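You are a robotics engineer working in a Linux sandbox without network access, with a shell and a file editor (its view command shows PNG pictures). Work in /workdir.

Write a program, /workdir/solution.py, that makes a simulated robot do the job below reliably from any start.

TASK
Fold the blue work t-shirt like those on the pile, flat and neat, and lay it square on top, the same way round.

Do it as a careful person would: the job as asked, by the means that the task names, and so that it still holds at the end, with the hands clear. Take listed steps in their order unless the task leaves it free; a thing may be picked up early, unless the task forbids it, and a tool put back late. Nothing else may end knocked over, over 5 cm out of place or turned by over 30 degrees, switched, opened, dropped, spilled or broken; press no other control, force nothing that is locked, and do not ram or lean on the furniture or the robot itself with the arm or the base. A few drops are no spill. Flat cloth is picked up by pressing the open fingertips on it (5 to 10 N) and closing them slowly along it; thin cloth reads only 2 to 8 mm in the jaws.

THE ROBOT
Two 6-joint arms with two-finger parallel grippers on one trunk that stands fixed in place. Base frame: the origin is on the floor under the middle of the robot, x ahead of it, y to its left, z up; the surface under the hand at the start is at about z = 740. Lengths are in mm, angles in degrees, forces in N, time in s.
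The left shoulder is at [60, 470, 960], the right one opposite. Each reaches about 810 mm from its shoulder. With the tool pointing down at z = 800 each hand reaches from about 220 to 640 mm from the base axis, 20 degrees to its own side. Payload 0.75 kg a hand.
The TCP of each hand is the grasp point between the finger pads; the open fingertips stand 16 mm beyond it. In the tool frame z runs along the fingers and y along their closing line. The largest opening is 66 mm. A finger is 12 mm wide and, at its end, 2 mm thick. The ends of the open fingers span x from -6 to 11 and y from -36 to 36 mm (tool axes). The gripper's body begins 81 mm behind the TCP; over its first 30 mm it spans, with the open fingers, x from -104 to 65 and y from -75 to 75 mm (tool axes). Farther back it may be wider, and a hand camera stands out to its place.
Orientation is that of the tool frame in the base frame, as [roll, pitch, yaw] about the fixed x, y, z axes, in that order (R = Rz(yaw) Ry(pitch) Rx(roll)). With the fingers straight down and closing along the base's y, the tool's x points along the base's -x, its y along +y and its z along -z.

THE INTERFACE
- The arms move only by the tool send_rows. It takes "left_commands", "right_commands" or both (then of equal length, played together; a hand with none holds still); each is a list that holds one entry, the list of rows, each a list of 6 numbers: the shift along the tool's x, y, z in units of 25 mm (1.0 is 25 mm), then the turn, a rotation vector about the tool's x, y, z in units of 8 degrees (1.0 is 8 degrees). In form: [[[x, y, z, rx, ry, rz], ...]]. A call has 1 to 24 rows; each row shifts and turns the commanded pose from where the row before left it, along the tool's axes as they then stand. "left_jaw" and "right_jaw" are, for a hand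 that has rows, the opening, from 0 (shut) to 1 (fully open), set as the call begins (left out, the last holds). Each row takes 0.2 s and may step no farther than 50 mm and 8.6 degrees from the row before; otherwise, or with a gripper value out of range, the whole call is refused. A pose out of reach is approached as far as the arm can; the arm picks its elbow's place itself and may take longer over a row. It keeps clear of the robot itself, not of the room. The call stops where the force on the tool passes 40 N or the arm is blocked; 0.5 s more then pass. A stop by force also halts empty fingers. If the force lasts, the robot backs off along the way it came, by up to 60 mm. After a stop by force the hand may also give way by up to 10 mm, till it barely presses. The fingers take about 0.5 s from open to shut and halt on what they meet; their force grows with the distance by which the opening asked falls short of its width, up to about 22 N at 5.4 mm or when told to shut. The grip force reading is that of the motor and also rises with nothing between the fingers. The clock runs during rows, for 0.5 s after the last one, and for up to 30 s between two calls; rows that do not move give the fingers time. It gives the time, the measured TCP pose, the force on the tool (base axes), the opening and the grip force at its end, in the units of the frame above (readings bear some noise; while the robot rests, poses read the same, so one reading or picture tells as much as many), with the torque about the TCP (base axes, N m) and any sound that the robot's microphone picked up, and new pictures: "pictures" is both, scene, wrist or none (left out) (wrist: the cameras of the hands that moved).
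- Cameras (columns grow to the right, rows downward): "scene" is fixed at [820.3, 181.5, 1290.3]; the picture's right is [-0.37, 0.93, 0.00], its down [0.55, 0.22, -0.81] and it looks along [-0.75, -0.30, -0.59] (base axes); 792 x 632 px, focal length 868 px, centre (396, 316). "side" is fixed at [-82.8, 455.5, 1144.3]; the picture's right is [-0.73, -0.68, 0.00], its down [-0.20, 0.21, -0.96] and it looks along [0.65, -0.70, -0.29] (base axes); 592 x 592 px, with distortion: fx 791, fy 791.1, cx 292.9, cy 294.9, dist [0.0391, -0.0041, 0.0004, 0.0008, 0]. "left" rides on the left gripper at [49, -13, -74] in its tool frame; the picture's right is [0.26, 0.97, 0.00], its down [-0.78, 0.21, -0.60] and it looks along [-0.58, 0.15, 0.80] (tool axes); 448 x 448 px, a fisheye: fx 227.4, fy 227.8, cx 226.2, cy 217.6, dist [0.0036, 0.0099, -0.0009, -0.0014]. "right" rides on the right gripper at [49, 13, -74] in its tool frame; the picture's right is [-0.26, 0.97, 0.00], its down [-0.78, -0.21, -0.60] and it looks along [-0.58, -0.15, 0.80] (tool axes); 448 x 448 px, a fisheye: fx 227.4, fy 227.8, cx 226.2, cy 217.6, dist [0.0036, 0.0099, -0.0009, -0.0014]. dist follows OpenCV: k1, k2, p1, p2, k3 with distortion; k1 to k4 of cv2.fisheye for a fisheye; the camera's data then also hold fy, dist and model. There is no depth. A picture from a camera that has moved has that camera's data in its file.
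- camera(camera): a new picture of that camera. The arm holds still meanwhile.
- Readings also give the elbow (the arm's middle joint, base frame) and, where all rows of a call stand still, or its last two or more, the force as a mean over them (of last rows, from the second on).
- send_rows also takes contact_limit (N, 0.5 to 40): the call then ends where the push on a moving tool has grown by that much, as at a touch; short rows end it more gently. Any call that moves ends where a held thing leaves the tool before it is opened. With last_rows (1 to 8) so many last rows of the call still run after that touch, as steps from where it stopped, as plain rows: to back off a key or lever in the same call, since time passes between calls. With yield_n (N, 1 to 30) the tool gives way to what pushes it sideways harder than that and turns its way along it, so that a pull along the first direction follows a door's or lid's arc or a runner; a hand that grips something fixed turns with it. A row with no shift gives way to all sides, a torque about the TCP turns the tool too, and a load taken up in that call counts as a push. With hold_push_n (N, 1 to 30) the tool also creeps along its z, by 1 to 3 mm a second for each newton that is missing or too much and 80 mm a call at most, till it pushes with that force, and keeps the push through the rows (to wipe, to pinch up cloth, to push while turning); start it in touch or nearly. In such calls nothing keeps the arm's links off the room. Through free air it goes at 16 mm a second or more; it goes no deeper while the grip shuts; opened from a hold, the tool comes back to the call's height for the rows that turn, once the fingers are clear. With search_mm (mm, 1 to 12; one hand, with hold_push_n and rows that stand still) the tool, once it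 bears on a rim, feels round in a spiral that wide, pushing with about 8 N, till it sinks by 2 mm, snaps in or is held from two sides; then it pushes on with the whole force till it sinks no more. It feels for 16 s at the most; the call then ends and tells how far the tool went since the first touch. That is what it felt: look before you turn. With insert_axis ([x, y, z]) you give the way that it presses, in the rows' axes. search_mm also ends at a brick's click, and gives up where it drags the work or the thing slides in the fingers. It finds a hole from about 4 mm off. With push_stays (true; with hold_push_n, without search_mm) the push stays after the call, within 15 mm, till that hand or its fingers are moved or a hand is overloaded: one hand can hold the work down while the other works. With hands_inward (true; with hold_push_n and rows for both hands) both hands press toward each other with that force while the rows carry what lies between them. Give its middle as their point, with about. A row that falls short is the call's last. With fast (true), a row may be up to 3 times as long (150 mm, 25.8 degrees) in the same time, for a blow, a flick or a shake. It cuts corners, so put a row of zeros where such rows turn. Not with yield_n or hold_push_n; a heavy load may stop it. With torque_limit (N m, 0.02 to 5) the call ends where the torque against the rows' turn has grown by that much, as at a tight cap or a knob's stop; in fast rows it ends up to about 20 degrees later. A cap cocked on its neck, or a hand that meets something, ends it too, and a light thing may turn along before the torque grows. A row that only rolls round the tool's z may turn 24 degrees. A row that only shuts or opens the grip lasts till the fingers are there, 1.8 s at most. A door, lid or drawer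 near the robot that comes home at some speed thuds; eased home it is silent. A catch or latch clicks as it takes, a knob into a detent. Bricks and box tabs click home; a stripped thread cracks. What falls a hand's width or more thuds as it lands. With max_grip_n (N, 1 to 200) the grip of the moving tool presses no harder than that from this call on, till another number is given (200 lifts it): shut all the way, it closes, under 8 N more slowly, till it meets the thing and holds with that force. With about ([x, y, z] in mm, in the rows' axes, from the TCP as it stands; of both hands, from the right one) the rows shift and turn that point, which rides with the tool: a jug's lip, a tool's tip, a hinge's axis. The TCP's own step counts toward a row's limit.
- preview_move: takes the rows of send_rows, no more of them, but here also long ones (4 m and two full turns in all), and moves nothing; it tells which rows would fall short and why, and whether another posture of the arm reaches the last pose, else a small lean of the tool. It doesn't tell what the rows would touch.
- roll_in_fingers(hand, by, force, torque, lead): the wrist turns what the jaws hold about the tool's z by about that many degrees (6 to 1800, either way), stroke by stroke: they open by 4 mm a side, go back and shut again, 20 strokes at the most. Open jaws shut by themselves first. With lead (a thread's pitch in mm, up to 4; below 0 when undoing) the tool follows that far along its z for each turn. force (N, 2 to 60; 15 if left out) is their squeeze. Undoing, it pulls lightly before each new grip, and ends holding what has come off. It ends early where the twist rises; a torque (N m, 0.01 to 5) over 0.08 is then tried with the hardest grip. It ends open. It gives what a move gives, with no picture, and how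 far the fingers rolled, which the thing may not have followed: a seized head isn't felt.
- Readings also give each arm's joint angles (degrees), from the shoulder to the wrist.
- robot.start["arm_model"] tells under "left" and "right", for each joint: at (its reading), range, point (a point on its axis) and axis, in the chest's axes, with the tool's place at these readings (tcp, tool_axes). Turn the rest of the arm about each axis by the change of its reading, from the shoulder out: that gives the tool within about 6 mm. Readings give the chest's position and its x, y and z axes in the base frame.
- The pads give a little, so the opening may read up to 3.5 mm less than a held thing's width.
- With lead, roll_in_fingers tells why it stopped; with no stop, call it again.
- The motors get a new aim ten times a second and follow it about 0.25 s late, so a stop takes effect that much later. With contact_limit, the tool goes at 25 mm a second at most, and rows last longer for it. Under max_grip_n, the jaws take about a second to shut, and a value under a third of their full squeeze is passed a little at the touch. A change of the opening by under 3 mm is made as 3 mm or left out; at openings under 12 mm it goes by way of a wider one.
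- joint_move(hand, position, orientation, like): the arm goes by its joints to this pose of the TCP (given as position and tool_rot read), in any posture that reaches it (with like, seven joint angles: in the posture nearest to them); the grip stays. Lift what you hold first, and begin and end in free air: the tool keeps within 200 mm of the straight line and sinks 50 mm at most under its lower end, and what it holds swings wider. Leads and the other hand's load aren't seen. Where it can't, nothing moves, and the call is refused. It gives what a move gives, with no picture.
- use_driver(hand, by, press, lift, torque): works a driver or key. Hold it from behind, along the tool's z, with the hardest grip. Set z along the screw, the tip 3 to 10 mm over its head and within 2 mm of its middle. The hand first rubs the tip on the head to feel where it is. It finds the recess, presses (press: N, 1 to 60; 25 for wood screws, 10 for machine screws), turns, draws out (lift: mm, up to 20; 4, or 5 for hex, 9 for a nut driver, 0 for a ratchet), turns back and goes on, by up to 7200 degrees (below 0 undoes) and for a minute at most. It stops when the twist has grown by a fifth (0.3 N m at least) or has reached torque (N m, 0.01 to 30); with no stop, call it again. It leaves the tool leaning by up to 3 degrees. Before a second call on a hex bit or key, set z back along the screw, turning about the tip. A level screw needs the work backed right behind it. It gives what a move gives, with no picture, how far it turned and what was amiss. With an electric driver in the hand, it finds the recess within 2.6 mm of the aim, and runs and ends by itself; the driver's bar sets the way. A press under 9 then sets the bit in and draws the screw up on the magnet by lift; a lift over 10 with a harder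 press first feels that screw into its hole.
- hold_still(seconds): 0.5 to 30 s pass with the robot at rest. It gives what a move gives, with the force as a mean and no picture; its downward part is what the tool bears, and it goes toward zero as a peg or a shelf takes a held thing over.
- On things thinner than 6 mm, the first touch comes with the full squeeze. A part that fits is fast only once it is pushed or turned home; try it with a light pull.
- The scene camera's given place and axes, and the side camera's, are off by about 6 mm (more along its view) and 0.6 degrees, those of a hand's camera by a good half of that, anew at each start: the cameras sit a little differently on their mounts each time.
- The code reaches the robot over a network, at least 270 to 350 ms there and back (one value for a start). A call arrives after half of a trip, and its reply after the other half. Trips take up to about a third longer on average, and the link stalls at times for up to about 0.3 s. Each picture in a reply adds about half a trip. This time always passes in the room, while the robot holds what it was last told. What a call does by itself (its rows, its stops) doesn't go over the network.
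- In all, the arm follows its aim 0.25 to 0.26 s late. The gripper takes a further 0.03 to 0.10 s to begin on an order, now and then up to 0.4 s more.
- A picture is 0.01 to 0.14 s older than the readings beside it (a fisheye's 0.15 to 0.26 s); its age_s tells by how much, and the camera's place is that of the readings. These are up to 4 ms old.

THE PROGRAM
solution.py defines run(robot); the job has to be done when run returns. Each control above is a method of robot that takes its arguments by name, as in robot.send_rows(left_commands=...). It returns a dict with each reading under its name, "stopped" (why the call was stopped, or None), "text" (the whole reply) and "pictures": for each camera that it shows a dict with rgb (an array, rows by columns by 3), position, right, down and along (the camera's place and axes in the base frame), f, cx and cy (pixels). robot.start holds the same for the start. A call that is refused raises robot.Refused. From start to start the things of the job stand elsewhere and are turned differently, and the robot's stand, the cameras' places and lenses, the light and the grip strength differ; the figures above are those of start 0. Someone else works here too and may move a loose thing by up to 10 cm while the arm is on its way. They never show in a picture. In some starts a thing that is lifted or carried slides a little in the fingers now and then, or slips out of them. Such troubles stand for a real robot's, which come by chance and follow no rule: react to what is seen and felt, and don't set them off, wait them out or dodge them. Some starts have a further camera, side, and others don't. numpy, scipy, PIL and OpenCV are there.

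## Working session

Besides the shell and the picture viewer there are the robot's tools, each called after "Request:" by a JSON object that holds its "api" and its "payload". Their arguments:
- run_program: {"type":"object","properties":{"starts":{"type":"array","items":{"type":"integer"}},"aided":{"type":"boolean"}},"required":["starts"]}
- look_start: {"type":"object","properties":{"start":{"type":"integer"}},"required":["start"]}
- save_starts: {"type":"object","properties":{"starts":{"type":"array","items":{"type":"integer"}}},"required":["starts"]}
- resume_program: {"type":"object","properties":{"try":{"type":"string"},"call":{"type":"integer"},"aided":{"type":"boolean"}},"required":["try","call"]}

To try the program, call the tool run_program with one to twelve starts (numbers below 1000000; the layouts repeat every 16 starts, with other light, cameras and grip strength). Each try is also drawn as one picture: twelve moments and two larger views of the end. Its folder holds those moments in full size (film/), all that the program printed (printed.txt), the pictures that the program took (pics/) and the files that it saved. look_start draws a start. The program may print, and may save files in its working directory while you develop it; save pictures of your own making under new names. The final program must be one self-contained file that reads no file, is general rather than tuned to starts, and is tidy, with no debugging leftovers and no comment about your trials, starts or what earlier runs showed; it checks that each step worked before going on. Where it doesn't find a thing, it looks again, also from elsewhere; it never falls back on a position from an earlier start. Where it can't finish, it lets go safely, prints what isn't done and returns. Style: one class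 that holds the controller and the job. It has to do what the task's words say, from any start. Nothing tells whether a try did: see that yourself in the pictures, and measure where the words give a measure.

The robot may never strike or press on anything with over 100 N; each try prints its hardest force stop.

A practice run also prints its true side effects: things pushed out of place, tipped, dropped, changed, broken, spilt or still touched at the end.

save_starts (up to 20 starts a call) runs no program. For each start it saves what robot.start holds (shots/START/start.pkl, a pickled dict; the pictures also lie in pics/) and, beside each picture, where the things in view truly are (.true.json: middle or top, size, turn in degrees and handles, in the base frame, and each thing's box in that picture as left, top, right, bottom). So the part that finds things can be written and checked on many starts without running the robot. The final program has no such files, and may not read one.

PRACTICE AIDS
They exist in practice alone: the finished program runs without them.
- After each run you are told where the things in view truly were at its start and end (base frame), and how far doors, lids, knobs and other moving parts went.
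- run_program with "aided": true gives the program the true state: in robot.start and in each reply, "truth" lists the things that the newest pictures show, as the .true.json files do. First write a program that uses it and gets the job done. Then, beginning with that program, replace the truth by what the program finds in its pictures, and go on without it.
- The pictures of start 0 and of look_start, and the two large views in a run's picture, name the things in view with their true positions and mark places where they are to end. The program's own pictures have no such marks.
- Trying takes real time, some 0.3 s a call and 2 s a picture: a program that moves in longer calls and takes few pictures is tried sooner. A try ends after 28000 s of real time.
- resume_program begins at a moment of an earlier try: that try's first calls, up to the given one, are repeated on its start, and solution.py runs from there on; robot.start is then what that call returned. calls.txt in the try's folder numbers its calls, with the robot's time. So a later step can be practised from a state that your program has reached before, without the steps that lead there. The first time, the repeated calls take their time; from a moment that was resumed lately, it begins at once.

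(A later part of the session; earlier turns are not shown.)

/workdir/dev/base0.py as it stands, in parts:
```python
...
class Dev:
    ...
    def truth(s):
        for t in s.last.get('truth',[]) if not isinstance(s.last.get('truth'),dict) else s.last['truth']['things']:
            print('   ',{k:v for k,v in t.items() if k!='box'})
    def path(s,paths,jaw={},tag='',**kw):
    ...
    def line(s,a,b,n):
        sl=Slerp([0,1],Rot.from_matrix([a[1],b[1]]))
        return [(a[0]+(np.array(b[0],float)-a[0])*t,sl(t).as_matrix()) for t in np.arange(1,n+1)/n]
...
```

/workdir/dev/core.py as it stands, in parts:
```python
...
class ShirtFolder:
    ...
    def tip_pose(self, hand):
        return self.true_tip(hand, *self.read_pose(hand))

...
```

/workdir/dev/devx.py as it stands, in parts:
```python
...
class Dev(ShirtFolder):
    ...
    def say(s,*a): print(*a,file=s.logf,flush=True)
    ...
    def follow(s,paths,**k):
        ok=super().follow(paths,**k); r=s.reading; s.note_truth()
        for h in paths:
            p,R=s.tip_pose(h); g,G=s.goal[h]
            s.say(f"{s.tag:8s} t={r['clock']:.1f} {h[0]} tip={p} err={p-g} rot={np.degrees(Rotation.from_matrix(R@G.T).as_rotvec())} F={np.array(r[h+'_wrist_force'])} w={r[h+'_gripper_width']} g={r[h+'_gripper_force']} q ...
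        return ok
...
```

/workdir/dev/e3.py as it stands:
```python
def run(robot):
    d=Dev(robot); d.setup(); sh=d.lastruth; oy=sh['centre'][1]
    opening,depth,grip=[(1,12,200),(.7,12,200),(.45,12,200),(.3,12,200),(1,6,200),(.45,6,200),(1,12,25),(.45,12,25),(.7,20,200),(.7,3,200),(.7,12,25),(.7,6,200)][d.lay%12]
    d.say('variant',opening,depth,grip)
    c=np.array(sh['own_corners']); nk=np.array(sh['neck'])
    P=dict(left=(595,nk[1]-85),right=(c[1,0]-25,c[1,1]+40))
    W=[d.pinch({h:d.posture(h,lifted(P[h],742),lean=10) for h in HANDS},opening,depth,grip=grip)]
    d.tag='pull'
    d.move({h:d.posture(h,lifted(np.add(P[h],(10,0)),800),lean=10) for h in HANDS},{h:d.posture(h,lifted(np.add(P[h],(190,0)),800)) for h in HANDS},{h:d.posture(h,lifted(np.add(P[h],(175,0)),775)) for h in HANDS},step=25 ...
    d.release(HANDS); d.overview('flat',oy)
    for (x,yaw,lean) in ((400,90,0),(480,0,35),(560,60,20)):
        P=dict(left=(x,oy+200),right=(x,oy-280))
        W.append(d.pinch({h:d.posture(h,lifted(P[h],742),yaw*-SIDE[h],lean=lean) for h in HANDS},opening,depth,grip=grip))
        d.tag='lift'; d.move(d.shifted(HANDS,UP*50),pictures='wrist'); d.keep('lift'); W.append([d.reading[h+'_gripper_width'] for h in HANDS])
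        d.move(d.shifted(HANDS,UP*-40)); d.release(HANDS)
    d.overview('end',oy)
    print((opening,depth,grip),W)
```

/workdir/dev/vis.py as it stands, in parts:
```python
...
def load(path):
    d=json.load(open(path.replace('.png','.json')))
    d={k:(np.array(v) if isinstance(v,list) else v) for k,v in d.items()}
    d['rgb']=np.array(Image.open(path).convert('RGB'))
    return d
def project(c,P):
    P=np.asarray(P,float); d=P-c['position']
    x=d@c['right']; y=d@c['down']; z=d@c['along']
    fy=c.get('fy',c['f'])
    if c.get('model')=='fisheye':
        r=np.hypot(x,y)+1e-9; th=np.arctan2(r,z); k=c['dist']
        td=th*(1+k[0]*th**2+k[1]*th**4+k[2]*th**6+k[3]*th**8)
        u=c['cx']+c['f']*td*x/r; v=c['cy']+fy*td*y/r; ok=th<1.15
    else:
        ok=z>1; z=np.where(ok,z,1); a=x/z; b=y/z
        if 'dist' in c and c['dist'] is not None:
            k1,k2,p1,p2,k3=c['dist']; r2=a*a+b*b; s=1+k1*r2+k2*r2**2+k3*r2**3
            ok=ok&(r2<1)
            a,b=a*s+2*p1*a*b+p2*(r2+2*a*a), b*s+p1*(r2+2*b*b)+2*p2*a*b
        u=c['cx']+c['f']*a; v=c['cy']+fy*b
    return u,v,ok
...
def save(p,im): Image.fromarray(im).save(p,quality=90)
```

```bash
cd /workdir; for s in 0 6; do grep -E "^(cal|hover|down|shut)" runs/005_start$s/log.txt | cut -c1-200 | sed 's/  */ /g'; done; for s in 7 11; do grep -iE "force|block" runs/005_start$s/log.txt | cut -c1-250; done
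cat > dev/sheet.py <<'EOF'
import sys; sys.path.insert(0,'/workdir/dev')
from vis import *
def recs(run): return pickle.load(open(f'/workdir/runs/{run}/recs.pkl','rb'))
def mosaic(views,res=2.5,box=(170,930,-800,560),z=742,truth=None):
    acc=0; wt=0
    x0,x1,y0,y1=box
    xs=np.arange(x1,x0,-res); ys=np.arange(y1,y0,-res)
    P=np.stack([*np.meshgrid(xs,ys,indexing='ij'),np.full((len(xs),len(ys)),z)],-1)
    for n,c in views:
        u,v,ok=project(c,P); h,w=c['rgb'].shape[:2]
        ok&=(u>2)&(v>2)&(u<w-3)&(v<h-3)
        if c.get('model')=='fisheye': ok&=np.hypot(u-c['cx'],v-c['cy'])<236
        im=cv2.remap(c['rgb'],u.astype('f4'),v.astype('f4'),cv2.INTER_LINEAR).astype('f4')
        dark=((c['rgb'].max(2)<75)&(c['rgb'][...,2].astype(int)-c['rgb'][...,0]<22)).astype('u1'); dark=cv2.dilate(cv2.morphologyEx(dark,cv2.MORPH_OPEN,np.ones((3,3))),np.ones((7,7)))
        dk=cv2.remap(dark,u.astype('f4'),v.astype('f4'),cv2.INTER_NEAREST)
        d=P-c['position']; s=(-d[...,2]/np.linalg.norm(d,axis=-1))**14*(1 if n in('left','right') else .02)*ok*np.where(dk,1e-7,1)
        acc=acc+im*s[...,None]; wt=wt+s
    im=(acc/(wt[...,None]+1e-30)).astype('u1'); o=im.copy()
    for x in range(200,1000,100): r=int((x1-x)/res); cv2.line(o,(0,r),(len(ys),r),(255,0,0),1)
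    for y in range(-800,700,100): q=int((y1-y)/res); cv2.line(o,(q,0),(q,len(xs)),(255,0,0),1+(y==0))
    im=cv2.addWeighted(im,.8,o,.2,0)
    if truth:
        for p in truth['own_corners']+[truth['neck']]: cv2.circle(im,(int((y1-p[1])/res),int((x1-p[0])/res)),3,(255,0,255),-1)
    return im
def label(im,t): cv2.putText(im,str(t),(4,16),0,.55,(255,0,0),2); return im
def grid(ims,cols,name='/workdir/tmp/o.jpg'):
    ims=list(ims); h=max(i.shape[0] for i in ims); w=max(i.shape[1] for i in ims)
    ims=[np.pad(i,((0,h-i.shape[0]+2),(0,w-i.shape[1]+2),(0,0))) for i in ims]
    while len(ims)%cols: ims.append(ims[0]*0)
    save(name,np.vstack([np.hstack(ims[i:i+cols]) for i in range(0,len(ims),cols)]))
def tops(runs,tags,cols=3,**k):
    out=[]
    for r in runs:
        for t,V,T in recs(r):
            if t in tags: out.append(label(mosaic(V,truth=T,**k),r[4:]+' '+t))
    grid(out,cols)
EOF
python3 -c "
import sys; sys.path.insert(0,'dev')
from sheet import *
tops([f'005_start{s}' for s in (0,1,6,9,11)],['flat','end'],cols=3)"
```

```text
cal (10085, np.float64(0.5923334836422524)) {'left': array([ 0.6, -0.2, 0.8, -2.9, -2.9, -3.2]), 'right': array([-1.4, 0.4, 0.1, 2.9, 0.1, -0.5])} 1.02435311
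hover t=15.0 l tip=[595.2 231.4 772.1] err=[0.2 0.4 3.7] rot=[-0.4 -0.1 0.3] F=[-2.2 1.3 2.7] w=66.0 g=0.2 q=[-2. 60. 21.] 
hover t=15.0 r tip=[ 581.2 -309.8 772.8] err=[1.2 2.2 4.4] rot=[ 0.7 -0.4 -0.3] F=[1.4 0.2 2.7] w=66.0 g=0.0 q=[-2. 49. 17.] 
down t=16.5 l tip=[598.6 229.1 743.5] err=[ 3.8 -1.5 12.2] rot=[-0.6 -0.5 0.2] F=[-9.3 4.6 11. ] w=66.0 g=0.0 q=[-2. 57. 21.] 
down t=16.5 r tip=[ 582.8 -309.9 741.7] err=[ 4. 4.3 10.3] rot=[ 0.7 -0.7 -0.1] F=[-2.7 -0.3 10.1] w=66.0 g=0.1 q=[-2. 45. 17.] 
shut t=22.9 l tip=[600.6 228.7 740.9] err=[ 5.8 -1.9 9.6] rot=[-0.8 -0.8 0.4] F=[-1.5 0.7 8.6] w=3.9 g=22.0 q=[-2. 57. 21.] 
shut t=22.9 r tip=[ 583.6 -311.7 739.8] err=[4.8 2.5 8.4] rot=[ 0.8 -0.6 -0.2] F=[-3.1 -2.8 8.8] w=5.5 g=3.1 q=[-2. 45. 17.] 
hover t=37.4 l tip=[404.1 202.8 773.7] err=[ 4.1 -3.2 6.7] rot=[-0.5 -0.5 -0.1] F=[0.7 0.3 2.4] w=66.0 g=0.1 q=[ -3. 52. -55.] 
hover t=37.4 r tip=[ 403.2 -270.2 771.8] err=[3.2 3.8 4.8] rot=[ 0.6 -0.4 -0.1] F=[1.3 0.5 2.9] w=66.0 g=0.2 q=[ -2. 44. -59.] 
down t=39.0 l tip=[401.5 205.5 741.3] err=[ 5.6 -3.7 11.3] rot=[-0.8 -0.9 0.1] F=[ 0.3 0.3 15.9] w=66.0 g=0.0 q=[ -3. 46. -55.] 
down t=39.0 r tip=[ 400.8 -272.6 738.9] err=[4. 5.2 8.9] rot=[ 0.5 -0.7 -0.3] F=[-1.2 0. 11.6] w=66.0 g=0.0 q=[ -3. 38. -59.] 
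shut t=42.5 l tip=[401.5 203.4 740.6] err=[ 5.5 -5.8 10.6] rot=[-1. -1.3 0.1] F=[ 0.5 -1.4 11.6] w=5.2 g=21.8 q=[ -3. 45. -55.] 
shut t=42.5 r tip=[ 400.6 -271.8 738.7] err=[3.8 6. 8.7] rot=[ 0.8 -0.6 -0.2] F=[-1.4 -0.9 12.8] w=3.6 g=21.4 q=[ -2. 38. -60.] 
hover t=52.2 l tip=[482.1 204.1 777.7] err=[ 2.1 -1.9 6.6] rot=[-0.3 -0.8 -0.3] F=[-0.9 0.2 1.5] w=65.5 g=0.0 q=[ 5. 4. 20.] 
hover t=52.2 r tip=[ 481.7 -269.3 774.6] err=[1.7 4.7 3.2] rot=[ 0.7 -0.1 -0.3] F=[-0.3 1.5 3.4] w=66.0 g=0.0 q=[-8. -3. 31.] 
down t=53.9 l tip=[479.2 206.2 742.2] err=[ 1.3 -1.7 8.1] rot=[-0.3 -0.4 -0.3] F=[-3.4 1.6 6.6] w=65.3 g=0.1 q=[-8. -7. 34.] 
down t=53.9 r tip=[ 484.9 -269.8 751.7] err=[ 6.6 8.9 17.3] rot=[ 0.7 -2. 1. ] F=[-6.4 -3.1 19.2] w=65.3 g=0.0 q=[-7. -9. 28.] 
shut t=60.4 l tip=[479.1 207.1 739.2] err=[ 1.2 -0.7 5.1] rot=[-0.3 -0.4 -0.1] F=[-0.3 -0.2 1.7] w=0.0 g=15.5 q=[-7. -8. 33.] 
shut t=60.4 r tip=[ 485.7 -277.6 743.7] err=[7.4 1. 9.3] rot=[ 1. -1.2 -0.6] F=[ 1.3 -0.9 9. ] w=0.0 g=0.1 q=[ -6. -10. 29.] 
hover t=67.2 l tip=[473.7 206.2 740.2] err=[0. 0. 0.] rot=[0. 0. 0.] F=[ 1.5 -1.9 4.3] w=65.0 g=0.1 q=[28. -2. -5.] 
hover t=67.2 r tip=[ 478. -271.4 755.9] err=[0. 0. 0.] rot=[0. 0. 0.] F=[-0.9 -1.9 -4.9] w=66.0 g=0.1 q=[-17. -2. 36.] 
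down t=68.2 l tip=[472.9 206.9 740.1] err=[0. 0. 0.] rot=[0. 0. 0.] F=[-1.3 0. 6.1] w=64.7 g=0.0 q=[29. -1. -6.] 
down t=68.2 r tip=[ 481.1 -271.5 757.8] err=[0. 0. 0.] rot=[0. 0. 0.] F=[-0.4 -0.9 -2.9] w=66.0 g=0.1 q=[-20. -2. 38.] 
shut t=69.9 l tip=[471.1 209.8 737.4] err=[0. 0. 0.] rot=[0. 0. 0.] F=[-2.2 0.6 3.2] w=0.0 g=17.6 q=[31. -0. -7.] 
shut t=69.9 r tip=[ 484.8 -271.6 760.1] err=[0. 0. 0.] rot=[0. 0. 0.] F=[-2. -2.6 -1. ] w=0.0 g=16.6 q=[-21. -1. 38.] 
cal (8265, np.float64(0.5787444513837335)) {'left': array([-0.1, 0.1, -0.4, -0.2, 0.2, 2.5]), 'right': array([ 0. , 0.2, 0.1, -0.3, 0.8, 2.8])} 0.9653055289999999
hover t=15.1 l tip=[594.6 129.5 774. ] err=[-0.4 -1.5 5. ] rot=[-0.4 -0.1 0.2] F=[-0.9 1.1 2.3] w=66.0 g=0.1 q=[ 0. 57. 35.] 
hover t=15.1 r tip=[ 582.5 -410.9 774.2] err=[2.5 0.1 5.7] rot=[ 0.2 -0.2 -0.2] F=[ 1.4 -0.7 2.8] w=66.0 g=0.0 q=[ 0. 46. 4.] 
down t=16.6 l tip=[599.4 126.3 750. ] err=[ 4. -6.2 18.1] rot=[-1. -1.3 -0.3] F=[-8.2 5. 14.4] w=65.8 g=0.0 q=[ 0. 54. 34.] 
down t=16.6 r tip=[ 583.4 -410.4 742.3] err=[ 5.9 0.6 10.8] rot=[ 0.3 -1. 0. ] F=[0.6 0. 9.8] w=66.0 g=0.0 q=[ 1. 41. 3.] 
shut t=20.8 l tip=[602.1 131.1 745.4] err=[ 6.7 -1.4 13.4] rot=[-1. -0.9 0.4] F=[-6. 4.2 8.2] w=3.4 g=21.7 q=[ 0. 54. 34.] 
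shut t=20.8 r tip=[ 584.6 -412.7 741.6] err=[ 7.1 -1.6 10.1] rot=[ 0.1 -1.3 0.1] F=[ 1.4 -0.2 9.9] w=3.4 g=22.2 q=[ 0. 40. 3.] 
hover t=33.4 l tip=[401.2 105.3 771.7] err=[ 1.2 -0.7 4.7] rot=[-0.3 -0.2 0. ] F=[-0.9 0.8 2.3] w=65.6 g=0.1 q=[ -0. 58. -40.] 
hover t=33.4 r tip=[ 408.5 -372.3 779.9] err=[ 8.5 1.7 12.9] rot=[ 0.5 -1.5 -0.5] F=[1. 0.1 3.5] w=65.8 g=0.1 q=[ 0. 39. -76.] 
down t=34.8 l tip=[401.9 104. 743.7] err=[ 3.1 -2.7 13.7] rot=[-0.8 -0.7 -0.2] F=[-3. 3.3 19.7] w=66.0 g=1.1 q=[ -0. 54. -41.] 
down t=34.8 r tip=[ 401.6 -374.1 742.1] err=[10.1 1.6 12.1] rot=[ 0.4 -1.5 -0.4] F=[1.5 0.6 3.6] w=65.8 g=0.0 q=[ 0. 32. -76.] 
shut t=39.0 l tip=[401.4 99.4 743.4] err=[ 2.6 -7.3 13.4] rot=[-1.1 -1.2 -0.3] F=[-1.9 0.3 12.7] w=4.3 g=22.3 q=[ -0. 53. -40.] 
shut t=39.0 r tip=[ 400.8 -374.4 741. ] err=[ 9.3 1.3 11. ] rot=[ 0.4 -1.3 -0.1] F=[ 1. -0.6 6.5] w=3.5 g=17.7 q=[ 0. 32. -77.] 
hover t=48.2 l tip=[479.5 104.7 776.4] err=[-0.5 -1.3 5.7] rot=[-0.2 -0.4 -0. ] F=[ 1.3 -0.1 2.7] w=65.6 g=0.1 q=[-0. 8. 43.] 
hover t=48.2 r tip=[ 486.7 -372.7 786.3] err=[ 6.7 1.3 14.6] rot=[ 0.8 -1. -1.3] F=[ 1.3 -0.6 3.7] w=65.9 g=0.1 q=[ 3. -5. 9.] 
down t=49.6 l tip=[486.7 98.3 758.5] err=[ 6.3 -9. 24.8] rot=[-1.3 -2.5 -1.2] F=[-6.6 4.6 21.4] w=64.3 g=0.0 q=[ 3. 4. 39.] 
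down t=49.6 r tip=[ 483.9 -372.9 752.1] err=[10.5 2.4 17.4] rot=[ 0.2 -1.7 0.2] F=[-1.3 -0.5 8.7] w=65.8 g=0.1 q=[ 1. -12. 9.] 
shut t=52.6 l tip=[486.5 103.5 746.9] err=[ 6.1 -3.8 13.2] rot=[-1.4 -1.3 0.4] F=[ 2.1 -1.5 8.2] w=2.4 g=22.1 q=[ 4. 3. 40.] 
shut t=52.6 r tip=[ 482.7 -372.8 749.6] err=[ 9.4 2.5 14.9] rot=[ 0.3 -1.5 0.1] F=[0. 0. 7.3] w=3.2 g=21.6 q=[ 0. -12. 10.] 
hover t=60.6 l tip=[558.2 103.1 776.3] err=[-1.8 -2.9 6.7] rot=[-0.3 -0.1 -0.1] F=[ 1.1 -0.6 3.1] w=65.6 g=0.0 q=[ 0. 46. -21.] 
hover t=60.6 r tip=[ 564.1 -373.7 782.2] err=[ 4.1 0.3 13.3] rot=[ 0.3 -0.7 -0.1] F=[-2.9 -0.9 2.4] w=65.7 g=0.1 q=[ 0. 28. -52.] 
down t=62.0 l tip=[563.6 101.9 749.6] err=[ 1.7 -7.1 17. ] rot=[-1. -0.9 -0.1] F=[-7.2 4.3 14. ] w=65.5 g=0.1 q=[ 0. 42. -22.] 
down t=62.0 r tip=[ 565.4 -373.3 751.3] err=[ 9.5 1. 19.4] rot=[ 0.4 -1.6 -0. ] F=[-0.1 0. 7.5] w=65.5 g=0.1 q=[ 0. 22. -52.] 
shut t=69.2 l tip=[561.1 98.8 746. ] err=[ -0.7 -10.1 13.4] rot=[-0.9 -1. -0.7] F=[-4. 0.9 8.1] w=5.0 g=4.3 q=[ 0. 42. -22.] 
shut t=69.2 r tip=[ 562.8 -372.2 745.8] err=[ 6.9 2.2 13.9] rot=[ 0.4 -1.3 -0. ] F=[ 1.7 -0.2 2.2] w=2.8 g=5.7 q=[ 0. 22. -51.] 
open     t=63.7 l tip=[498.2 124.7 751. ] err=[0. 0. 0.] rot=[0. 0. 0.] F=[ 0.8 -1.  -1. ] w=22.4 g=0.1 q=[-4. -7. 42.] stopped in row 1 (left hand): the force on the tool passed its limit at 52 N (the readings are from after the stop); the commanded
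open     t=63.7 r tip=[ 473.2 -321.7  750.1] err=[0. 0. 0.] rot=[0. 0. 0.] F=[0.  1.  3.1] w=46.4 g=0.2 q=[ -0. -14.  16.] stopped in row 1 (left hand): the force on the tool passed its limit at 52 N (the readings are from after the stop); the comman
open     t=55.2 l tip=[474.2 142.2 753.7] err=[0. 0. 0.] rot=[0. 0. 0.] F=[-1.4 -0.1  5.7] w=45.2 g=0.1 q=[-101.   -2.  138.] stopped in row 1 (right hand): the force on the tool passed its limit at 42 N (the readings are from after the stop); the co
open     t=55.2 r tip=[ 492.  -302.3  760.3] err=[0. 0. 0.] rot=[0. 0. 0.] F=[-1.4  0.   0.4] w=30.0 g=0.0 q=[  5. -13.  11.] stopped in row 1 (right hand): the force on the tool passed its limit at 42 N (the readings are from after the stop); the co
```

View /workdir/tmp/o.jpg

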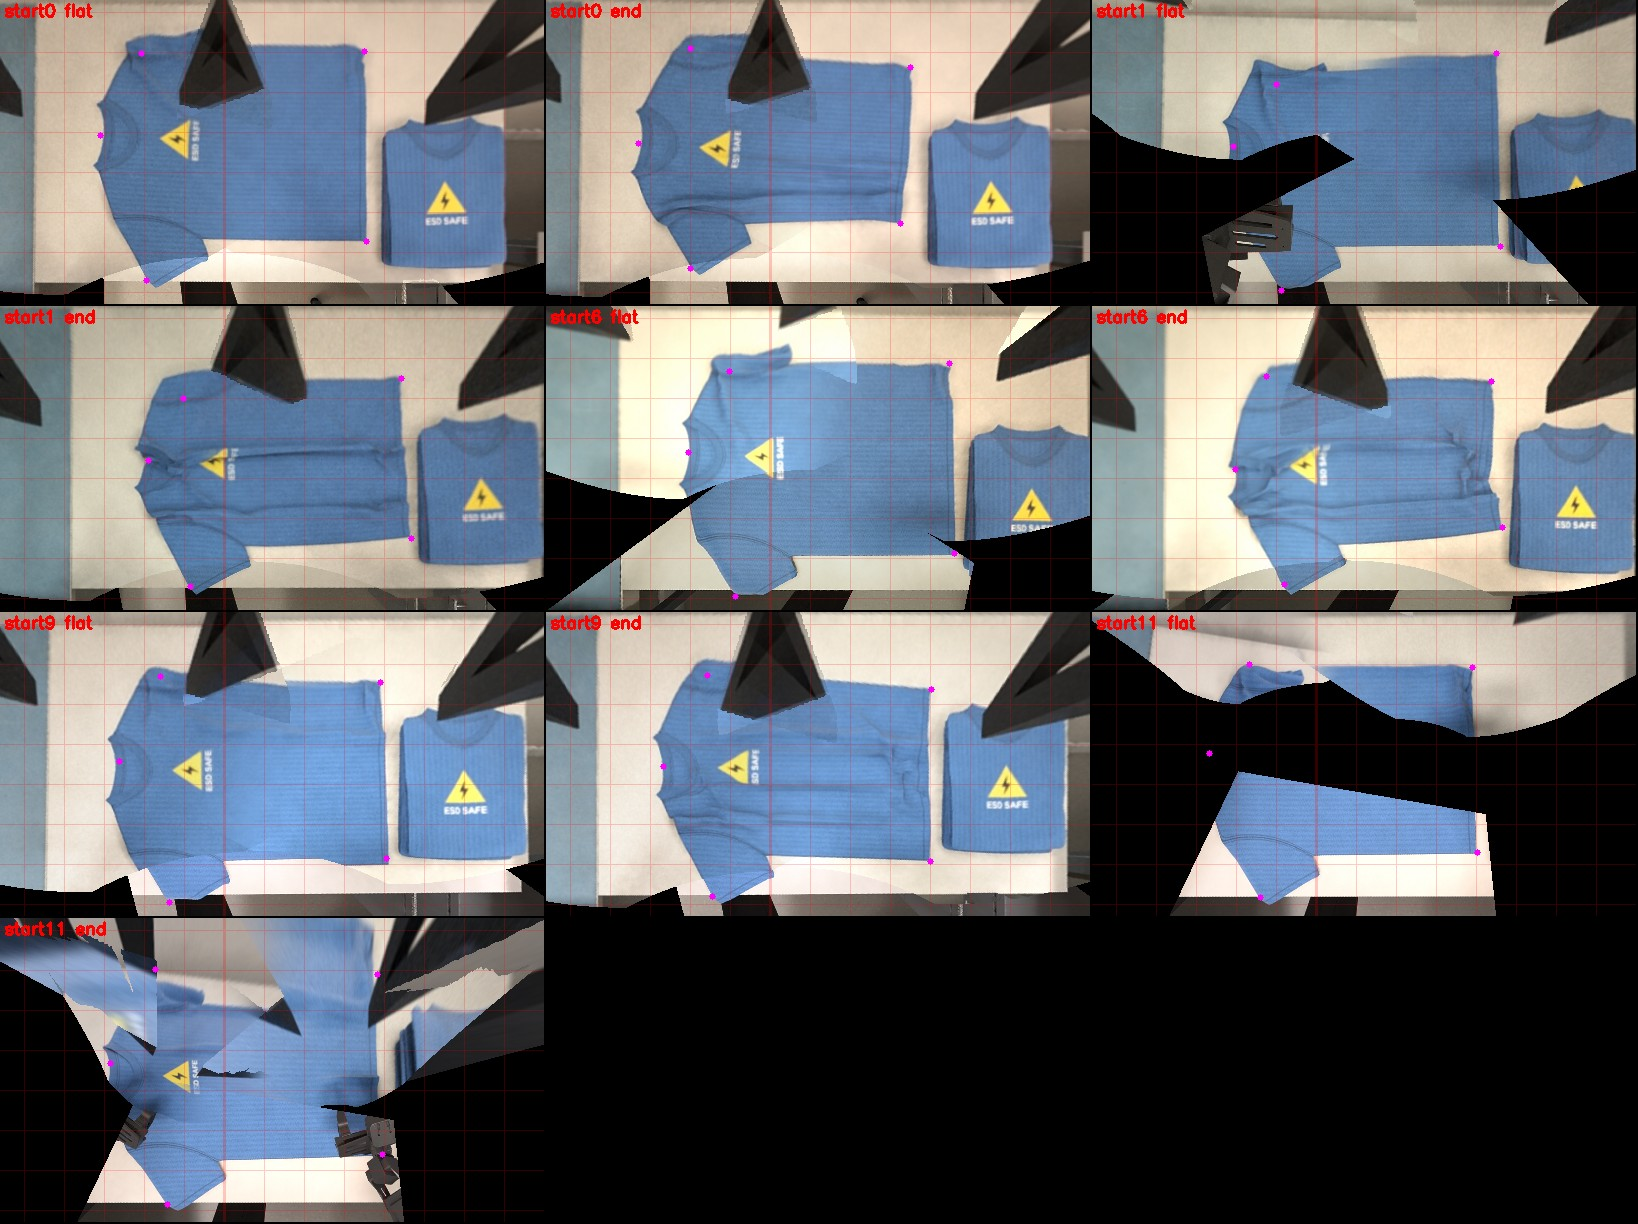

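```bash
cd /workdir; for s in 11 1; do grep -E "^(pull|open|up|view)" runs/005_start$s/log.txt | head -8| cut -c1-700 | sed 's/  */ /g'; done; grep -h "^open" runs/005_start7/log.txt | tail -3 | head -1; grep -h "TRUTH flat" runs/005_start{0,1,6,9}/log.txt | cut -c1-420; for s in 2 8 10 3; do grep -E "^(shut)" runs/005_start$s/log.txt | head -2| cut -c1-200 | sed 's/  */ /g'; done
```

```text
pull t=26.7 l tip=[774.6 177.3 797.8] err=[ 4.6 -3.7 22.8] rot=[-3.2 -6.9 -1. ] F=[-9.7 6.1 4.3] w=2.7 g=33.1 q=[-11. -7. 32.] 
pull t=26.7 r tip=[ 765.5 -354.6 796.7] err=[10.5 7.4 21.7] rot=[ 1.2 -5.2 0.4] F=[-12.6 -2.3 1.7] w=2.7 g=6.5 q=[-4. 28. 10.] 
open t=28.4 l tip=[776.2 179.3 799.2] err=[ 6.2 -1.7 24.2] rot=[-3.5 -7. -0.1] F=[-11.1 7. 4.4] w=46.4 g=0.0 q=[-7. -7. 29.] 
open t=28.4 r tip=[ 767.5 -359.2 797.4] err=[12.5 2.8 22.4] rot=[ 1.1 -5.5 0.1] F=[-5.3 -1.1 1.9] w=46.4 g=0.0 q=[-5. 28. 10.] 
up t=29.8 l tip=[777.1 186. 850. ] err=[ 7.1 5. 15. ] rot=[-5.2 -4.7 -2.5] F=[ 4. -4.5 -9.4] w=46.4 g=0.0 q=[-60. -4. 82.] 
up t=29.8 r tip=[ 761.1 -359.7 840.2] err=[6.1 2.3 5.2] rot=[ 0.9 -4.6 0.1] F=[15.9 3.8 -3.4] w=46.4 g=0.0 q=[-4. 33. 10.] 
view t=32.2 l tip=[709.4 201.8 889.8] err=[0. 0. 0.] rot=[0. 0. 0.] F=[ 8.7 -1. -5.4] w=66.1 g=0.0 q=[-155. -5. 175.] 
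view t=32.2 r tip=[ 667.8 -343.8 916.8] err=[0. 0. 0.] rot=[0. 0. 0.] F=[10.7 2.8 -1.6] w=66.1 g=0.0 q=[-8. 38. 16.] 
pull t=27.7 l tip=[753.7 125.5 796.1] err=[-16.3 -5.5 21.1] rot=[ 3.4 8.4 -0.1] F=[-8.5 7.7 4.9] w=2.9 g=33.3 q=[-11. 4. 40.] 
pull t=27.7 r tip=[ 743.2 -405.4 796.2] err=[-11.8 5.6 21.2] rot=[ 0.4 -1.3 0.4] F=[-12.3 -0.7 2.3] w=3.4 g=4.7 q=[-3. 36. 0.] 
open t=29.2 l tip=[755.6 127.9 797.1] err=[-14.4 -3.1 22.1] rot=[3.3 8.1 0.1] F=[-8.7 8.4 4.4] w=46.2 g=0.0 q=[-13. 4. 43.] 
open t=29.2 r tip=[ 745.2 -408. 797.1] err=[-9.8 3. 22.1] rot=[ 0.5 -1.6 0. ] F=[-11.7 -1.6 2.4] w=46.5 g=0.0 q=[-3. 36. 0.] 
up t=30.5 l tip=[767.3 126.3 827. ] err=[-2.7 -4.7 -8. ] rot=[4.4 9.6 0.7] F=[ 1.6 -1.8 -4.4] w=46.2 g=0.0 q=[-4. 14. 34.] 
up t=30.5 r tip=[ 739.7 -408.4 834.4] err=[-15.3 2.6 -0.6] rot=[ 0.4 -0.1 0.1] F=[ 1.2 -0.1 -4.3] w=46.5 g=0.0 q=[-3. 42. 0.] 
view t=33.0 l tip=[ 601.5 153.3 1055.5] err=[0. 0. 0.] rot=[0. 0. 0.] F=[-3.2 2. -1.1] w=65.9 g=0.1 q=[-4. 92. 34.] 
view t=33.0 r tip=[ 533.5 -357.3 1026.9] err=[0. 0. 0.] rot=[0. 0. 0.] F=[6.7 0.8 0.3] w=65.5 g=0.0 q=[-7. 69. 11.] 
open     t=63.7 r tip=[ 473.2 -321.7  750.1] err=[0. 0. 0.] rot=[0. 0. 0.] F=[0.  1.  3.1] w=46.4 g=0.2 q=[ -0. -14.  16.] stopped in row 1 (left hand): the force on the tool passed its limit at 52 N (the readings are from after the stop); the commanded pose is now the measured one
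TRUTH flat {'centre': [573.0, 6.0, 743.0], 'corners': [[327.0, -356.0, 742.0], [801.0, -351.0, 745.0], [803.0, 256.0, 765.0], [208.0, 175.0, 741.0]], 'top_z': 771.0, 'own_corners': [[327.0, -356.0, 742.0], [801.0, -351.0, 745.0], [797.0, 207.0, 741.0], [228.0, 194.0, 741.0]], 'lies_open': 0.96, 'neck': [591.0, 308.0, 742.0]}
TRUTH flat {'centre': [549.0, -95.0, 744.0], 'corners': [[313.0, -460.0, 742.0], [796.0, -450.0, 742.0], [797.0, 142.0, 757.0], [205.0, 86.0, 734.0]], 'top_z': 777.0, 'own_corners': [[313.0, -460.0, 742.0], [796.0, -450.0, 742.0], [720.0, 99.0, 741.0], [205.0, 86.0, 734.0]], 'lies_open': 0.93, 'neck': [563.0, 207.0, 742.0]}
TRUTH flat {'centre': [552.0, -97.0, 743.0], 'corners': [[311.0, -462.0, 742.0], [787.0, -448.0, 742.0], [794.0, 148.0, 756.0], [205.0, 86.0, 734.0]], 'top_z': 765.0, 'own_corners': [[311.0, -462.0, 742.0], [787.0, -448.0, 742.0], [767.0, 102.0, 741.0], [205.0, 86.0, 734.0]], 'lies_open': 0.96, 'neck': [564.0, 204.0, 742.0]}
TRUTH flat {'centre': [545.0, -42.0, 744.0], 'corners': [[313.0, -407.0, 742.0], [768.0, -391.0, 744.0], [810.0, 179.0, 749.0], [204.0, 137.0, 730.0]], 'top_z': 769.0, 'own_corners': [[313.0, -407.0, 742.0], [755.0, -391.0, 742.0], [770.0, 159.0, 741.0], [204.0, 137.0, 730.0]], 'lies_open': 0.93, 'neck': [557.0, 262.0, 742.0]}
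shut t=22.5 l tip=[597.6 230. 740.6] err=[ 3.8 -5.2 9.2] rot=[-0.8 -0.7 0.1] F=[-1.2 1.1 9.2] w=3.6 g=7.1 q=[-1. 56. 24.] 
shut t=22.5 r tip=[ 584.9 -313.2 741.1] err=[5.4 0.8 9.7] rot=[ 0.5 -1.1 -0.3] F=[-2.1 -1.1 11.7] w=0.5 g=0.3 q=[ 0. 45. 17.] 
shut t=23.0 l tip=[602.6 280.7 740. ] err=[11.1 -0.2 16.7] rot=[-0.8 -1.7 0.6] F=[ 0.9 0.6 12.6] w=3.2 g=22.7 q=[-0. 50. 17.] 
shut t=23.0 r tip=[ 592.1 -266.6 745.4] err=[13.2 -0.5 22. ] rot=[ 1. -2.1 -0.7] F=[-4.8 -3.5 16.7] w=1.2 g=0.5 q=[-1. 47. 19.] 
shut t=23.8 l tip=[598. 281. 740.3] err=[ 5.6 -0.8 8.9] rot=[-0.7 -0.9 0.2] F=[ 2.4 -0.2 7.8] w=3.0 g=29.9 q=[ 1. 49. 21.] 
shut t=23.8 r tip=[ 585.4 -261.9 739.6] err=[4.8 3.2 8.3] rot=[ 0.8 -0.8 -0.2] F=[-2.8 -1.6 7. ] w=0.0 g=8.8 q=[ 1. 50. 19.] 
shut t=22.8 l tip=[599.3 179. 743.9] err=[ 4.6 -5.5 12.6] rot=[-1.3 -0.9 0.2] F=[-3.7 2. 10.8] w=0.0 g=9.9 q=[-6. 58. 26.] 
shut t=22.8 r tip=[ 582.4 -361.9 740.2] err=[4.8 3.4 8.7] rot=[ 0.6 -0.8 0.1] F=[-3.5 -0.7 8.9] w=0.0 g=18.8 q=[ 2. 44. 6.] 
```

```bash
cd /workdir; head -12 runs/005_start1/calls.txt; grep -E "^(survey)" runs/005_start1/log.txt | cut -c1-130; python3 - <<'EOF'
import re
s=open('dev/devx.py').read()
s=s.replace("""        for h in paths:
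            p,R=s.tip_pose(h)""","""        extra=[l for l in r['text'].split('\\n') if not l.startswith(('clock','left_','right_','chest','left joints allow','right joints allow','pictures','truth'))]
        if extra: s.say('   TEXT',' | '.join(extra)[:900])
        for h in paths:
            p,R=s.tip_pose(h)""").replace("[4:].round()",".round()[[1,3,4,5,6]]")
open('dev/devx.py','w').write(s)
e=open('dev/e3.py').read()
e=e[:e.index("    for (x,yaw,lean)")]
open('dev/e3b.py','w').write(e)
EOF
cat dev/core.py dev/devx.py dev/e3b.py > solution.py
```

```text
1 2.2 s send_rows
2 5.4 s send_rows
3 8.1 s send_rows
4 12.2 s send_rows
5 16.0 s send_rows
6 17.7 s send_rows
7 24.2 s send_rows
8 27.7 s send_rows
9 29.2 s send_rows
10 30.5 s send_rows
11 33.0 s send_rows
12 37.7 s send_rows
survey   t=2.2 l tip=[ 381.9  201.5 1082.4] err=[ 1.9  1.5 -7.6] rot=[0.1 0.7 0.3] F=[-1.5  1.2 -4.3] w=65.9 g=0.0 q=[  6. 111.  3
survey   t=2.2 r tip=[ 378.5 -259.7 1089.2] err=[-1.5  0.3 -0.8] rot=[-0.  -0.1 -0. ] F=[-7.3 -3.8 -4.9] w=65.9 g=0.1 q=[  4. 108.
survey   t=5.4 l tip=[498.2 169.  985. ] err=[-1.8 -1.   5. ] rot=[-0.5  0.2 -0. ] F=[-2.7  1.7  1.4] w=65.9 g=0.0 q=[-6. 84. -8.]
survey   t=5.4 r tip=[ 499.9 -227.5  982.5] err=[-0.1  2.5  2.5] rot=[ 0.1  0.  -0. ] F=[1.8 1.7 3.2] w=65.9 g=0.0 q=[ -5.  78. -1
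survey   t=8.1 l tip=[380.5 219.5 916. ] err=[ 0.5 -0.5 -4. ] rot=[-0.2  0.7  0.5] F=[ 6.2 -3.6 -0.3] w=65.9 g=0.1 q=[  0.  70. -3
survey   t=8.1 r tip=[ 382.3 -279.2  914.6] err=[ 2.3  0.8 -5.4] rot=[-0.2  0.7 -0. ] F=[ 6.5  5.6 -0.7] w=65.9 g=0.1 q=[  0.  68.
survey   t=12.2 l tip=[557.9 198.  920.5] err=[-2.1 -2.   0.5] rot=[-0.6  0.4 -0.3] F=[-8.6  4.7 -2. ] w=65.9 g=0.2 q=[-7. 70. 43.
survey   t=12.2 r tip=[ 556.9 -258.6  919.5] err=[-3.1  1.4 -0.5] rot=[-0.   0.3  0.2] F=[-8.4 -3.9 -1.9] w=65.9 g=0.0 q=[-7. 65. 
```

Request:
{"api": "run_program", "payload": {"starts": [1], "aided": true}}

```text
start 1: the program ran to its end; ended at 33 s after 11 calls; force stops 0; side effects: none; picture: runs/006_start1/film.png
truly, at the start (base frame, mm): blue work t-shirt middle [438.0, -94.0, 744.0], its own corners (two of the hem, then the upper outer ends) [[238.0, -464.0, 742.0], [605.0, -451.0, 742.0], [694.0, 100.0, 742.0], [211.0, 78.0, 658.0]], the middle of its top edge [445.0, 216.0, 742.0], 78% lying open
truly, at the end (base frame, mm): blue work t-shirt middle [550.0, -94.0, 744.0], its own corners (two of the hem, then the upper outer ends) [[315.0, -458.0, 742.0], [792.0, -451.0, 742.0], [720.0, 110.0, 741.0], [206.0, 87.0, 734.0]], the middle of its top edge [564.0, 208.0, 742.0], 93% lying open; folded blue t-shirt middle [466.0, -627.0, 769.0], turned -87.0 degrees; folded blue t-shirt middle [460.0, -621.0, 750.0], turned -90.0 degrees
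```

```bash
cd /workdir; tail -n +10 runs/006_start1/log.txt | grep -v TRUTH | sed 's/  */ /g'
```

```text
variant 0.7 12 200
hover t=15.7 l tip=[594.4 131.3 771.7] err=[-0.6 0.3 2.8] rot=[-0.6 0.3 0.3] F=[-4.2 2. 1.9] w=46.0 g=0.1 q=[59. 48. 2. 59. 34.] 
hover t=15.7 r tip=[ 581.4 -410.1 771.7] err=[1.4 0.9 3.3] rot=[ 0.4 -0. -0.4] F=[1.6 0. 2.4] w=46.0 g=0.1 q=[41. 83. -3. 48. 2.] 
down t=17.2 l tip=[599.1 128.4 746.3] err=[ 3.6 -2.3 14.3] rot=[-1.1 -0.5 0.2] F=[-9.3 4.9 11.5] w=46.0 g=0.3 q=[62. 47. 2. 56. 34.] 
down t=17.2 r tip=[ 584.2 -409.8 743.5] err=[ 5.6 2.1 12. ] rot=[ 0.4 -0.9 -0.1] F=[-3.3 -0.5 14.1] w=46.0 g=0.0 q=[44. 83. -3. 44. 2.] 
shut t=23.7 l tip=[600.8 127.5 743.4] err=[ 5.3 -3.2 11.4] rot=[-1.2 -0.8 0.2] F=[-0.7 1.2 7.9] w=3.0 g=33.4 q=[62. 46. 2. 56. 34.] 
shut t=23.7 r tip=[ 586. -410.4 743.5] err=[ 7.4 1.5 12. ] rot=[ 0.8 -1.4 -0.2] F=[ 0.6 -0.8 13. ] w=4.2 g=5.3 q=[44. 83. -2. 43. 1.] 
 TEXT left hand out of reach, approached as far as the arm can: row 10 (row 10: joint 2 at its end (1 is at the shoulder); short by 5.0 mm and 1.0 degrees)
pull t=26.8 l tip=[753.2 127.2 795.1] err=[-16.8 -3.8 20.1] rot=[3.2 8.9 0.3] F=[-7.9 7.4 4.8] w=3.0 g=33.3 q=[ 70. 42. -13. 4. 43.] 
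pull t=26.8 r tip=[ 742.9 -405.2 795.8] err=[-12.1 5.8 20.8] rot=[ 0.4 -1.2 0.4] F=[-11.7 -0.7 2.1] w=3.8 g=3.6 q=[56. 54. -3. 36. 0.] 
open t=28.3 l tip=[756.6 129.5 797.8] err=[-13.4 -1.5 22.8] rot=[3.1 8.1 0.1] F=[-2.7 1.1 1.8] w=46.2 g=0.0 q=[70. 42. -8. 4. 37.] 
open t=28.3 r tip=[ 745.2 -407.8 797.4] err=[-9.8 3.2 22.4] rot=[ 0.4 -1.6 0.1] F=[-11.9 -1.7 2.2] w=46.0 g=0.0 q=[57. 53. -3. 36. 0.] 
up t=29.6 l tip=[767.8 127.5 827. ] err=[-2.2 -3.5 -8. ] rot=[4.2 9.8 0.6] F=[ 1.5 -1.7 -4.5] w=46.2 g=0.0 q=[71. 33. -3. 14. 32.] 
up t=29.6 r tip=[ 740.1 -407.9 834.8] err=[-14.9 3.1 -0.2] rot=[ 0.3 -0. 0.2] F=[ 1.3 0.1 -4.4] w=46.0 g=0.0 q=[53. 52. -3. 42. 0.] 
 TEXT left hand out of reach, approached as far as the arm can: row 7 (row 7: the arm is stretched; short by 18.0 mm and 2.0 degrees)
view t=32.0 l tip=[ 599.1 153.9 1054.8] err=[0. 0. 0.] rot=[0. 0. 0.] F=[-3.9 2.4 -1.1] w=65.9 g=0.1 q=[48. 15. -4. 92. 34.] 
view t=32.0 r tip=[ 534.5 -356.3 1028.3] err=[0. 0. 0.] rot=[0. 0. 0.] F=[7.8 1.5 1.5] w=65.9 g=0.0 q=[12. 80. -7. 69. 11.] 
```

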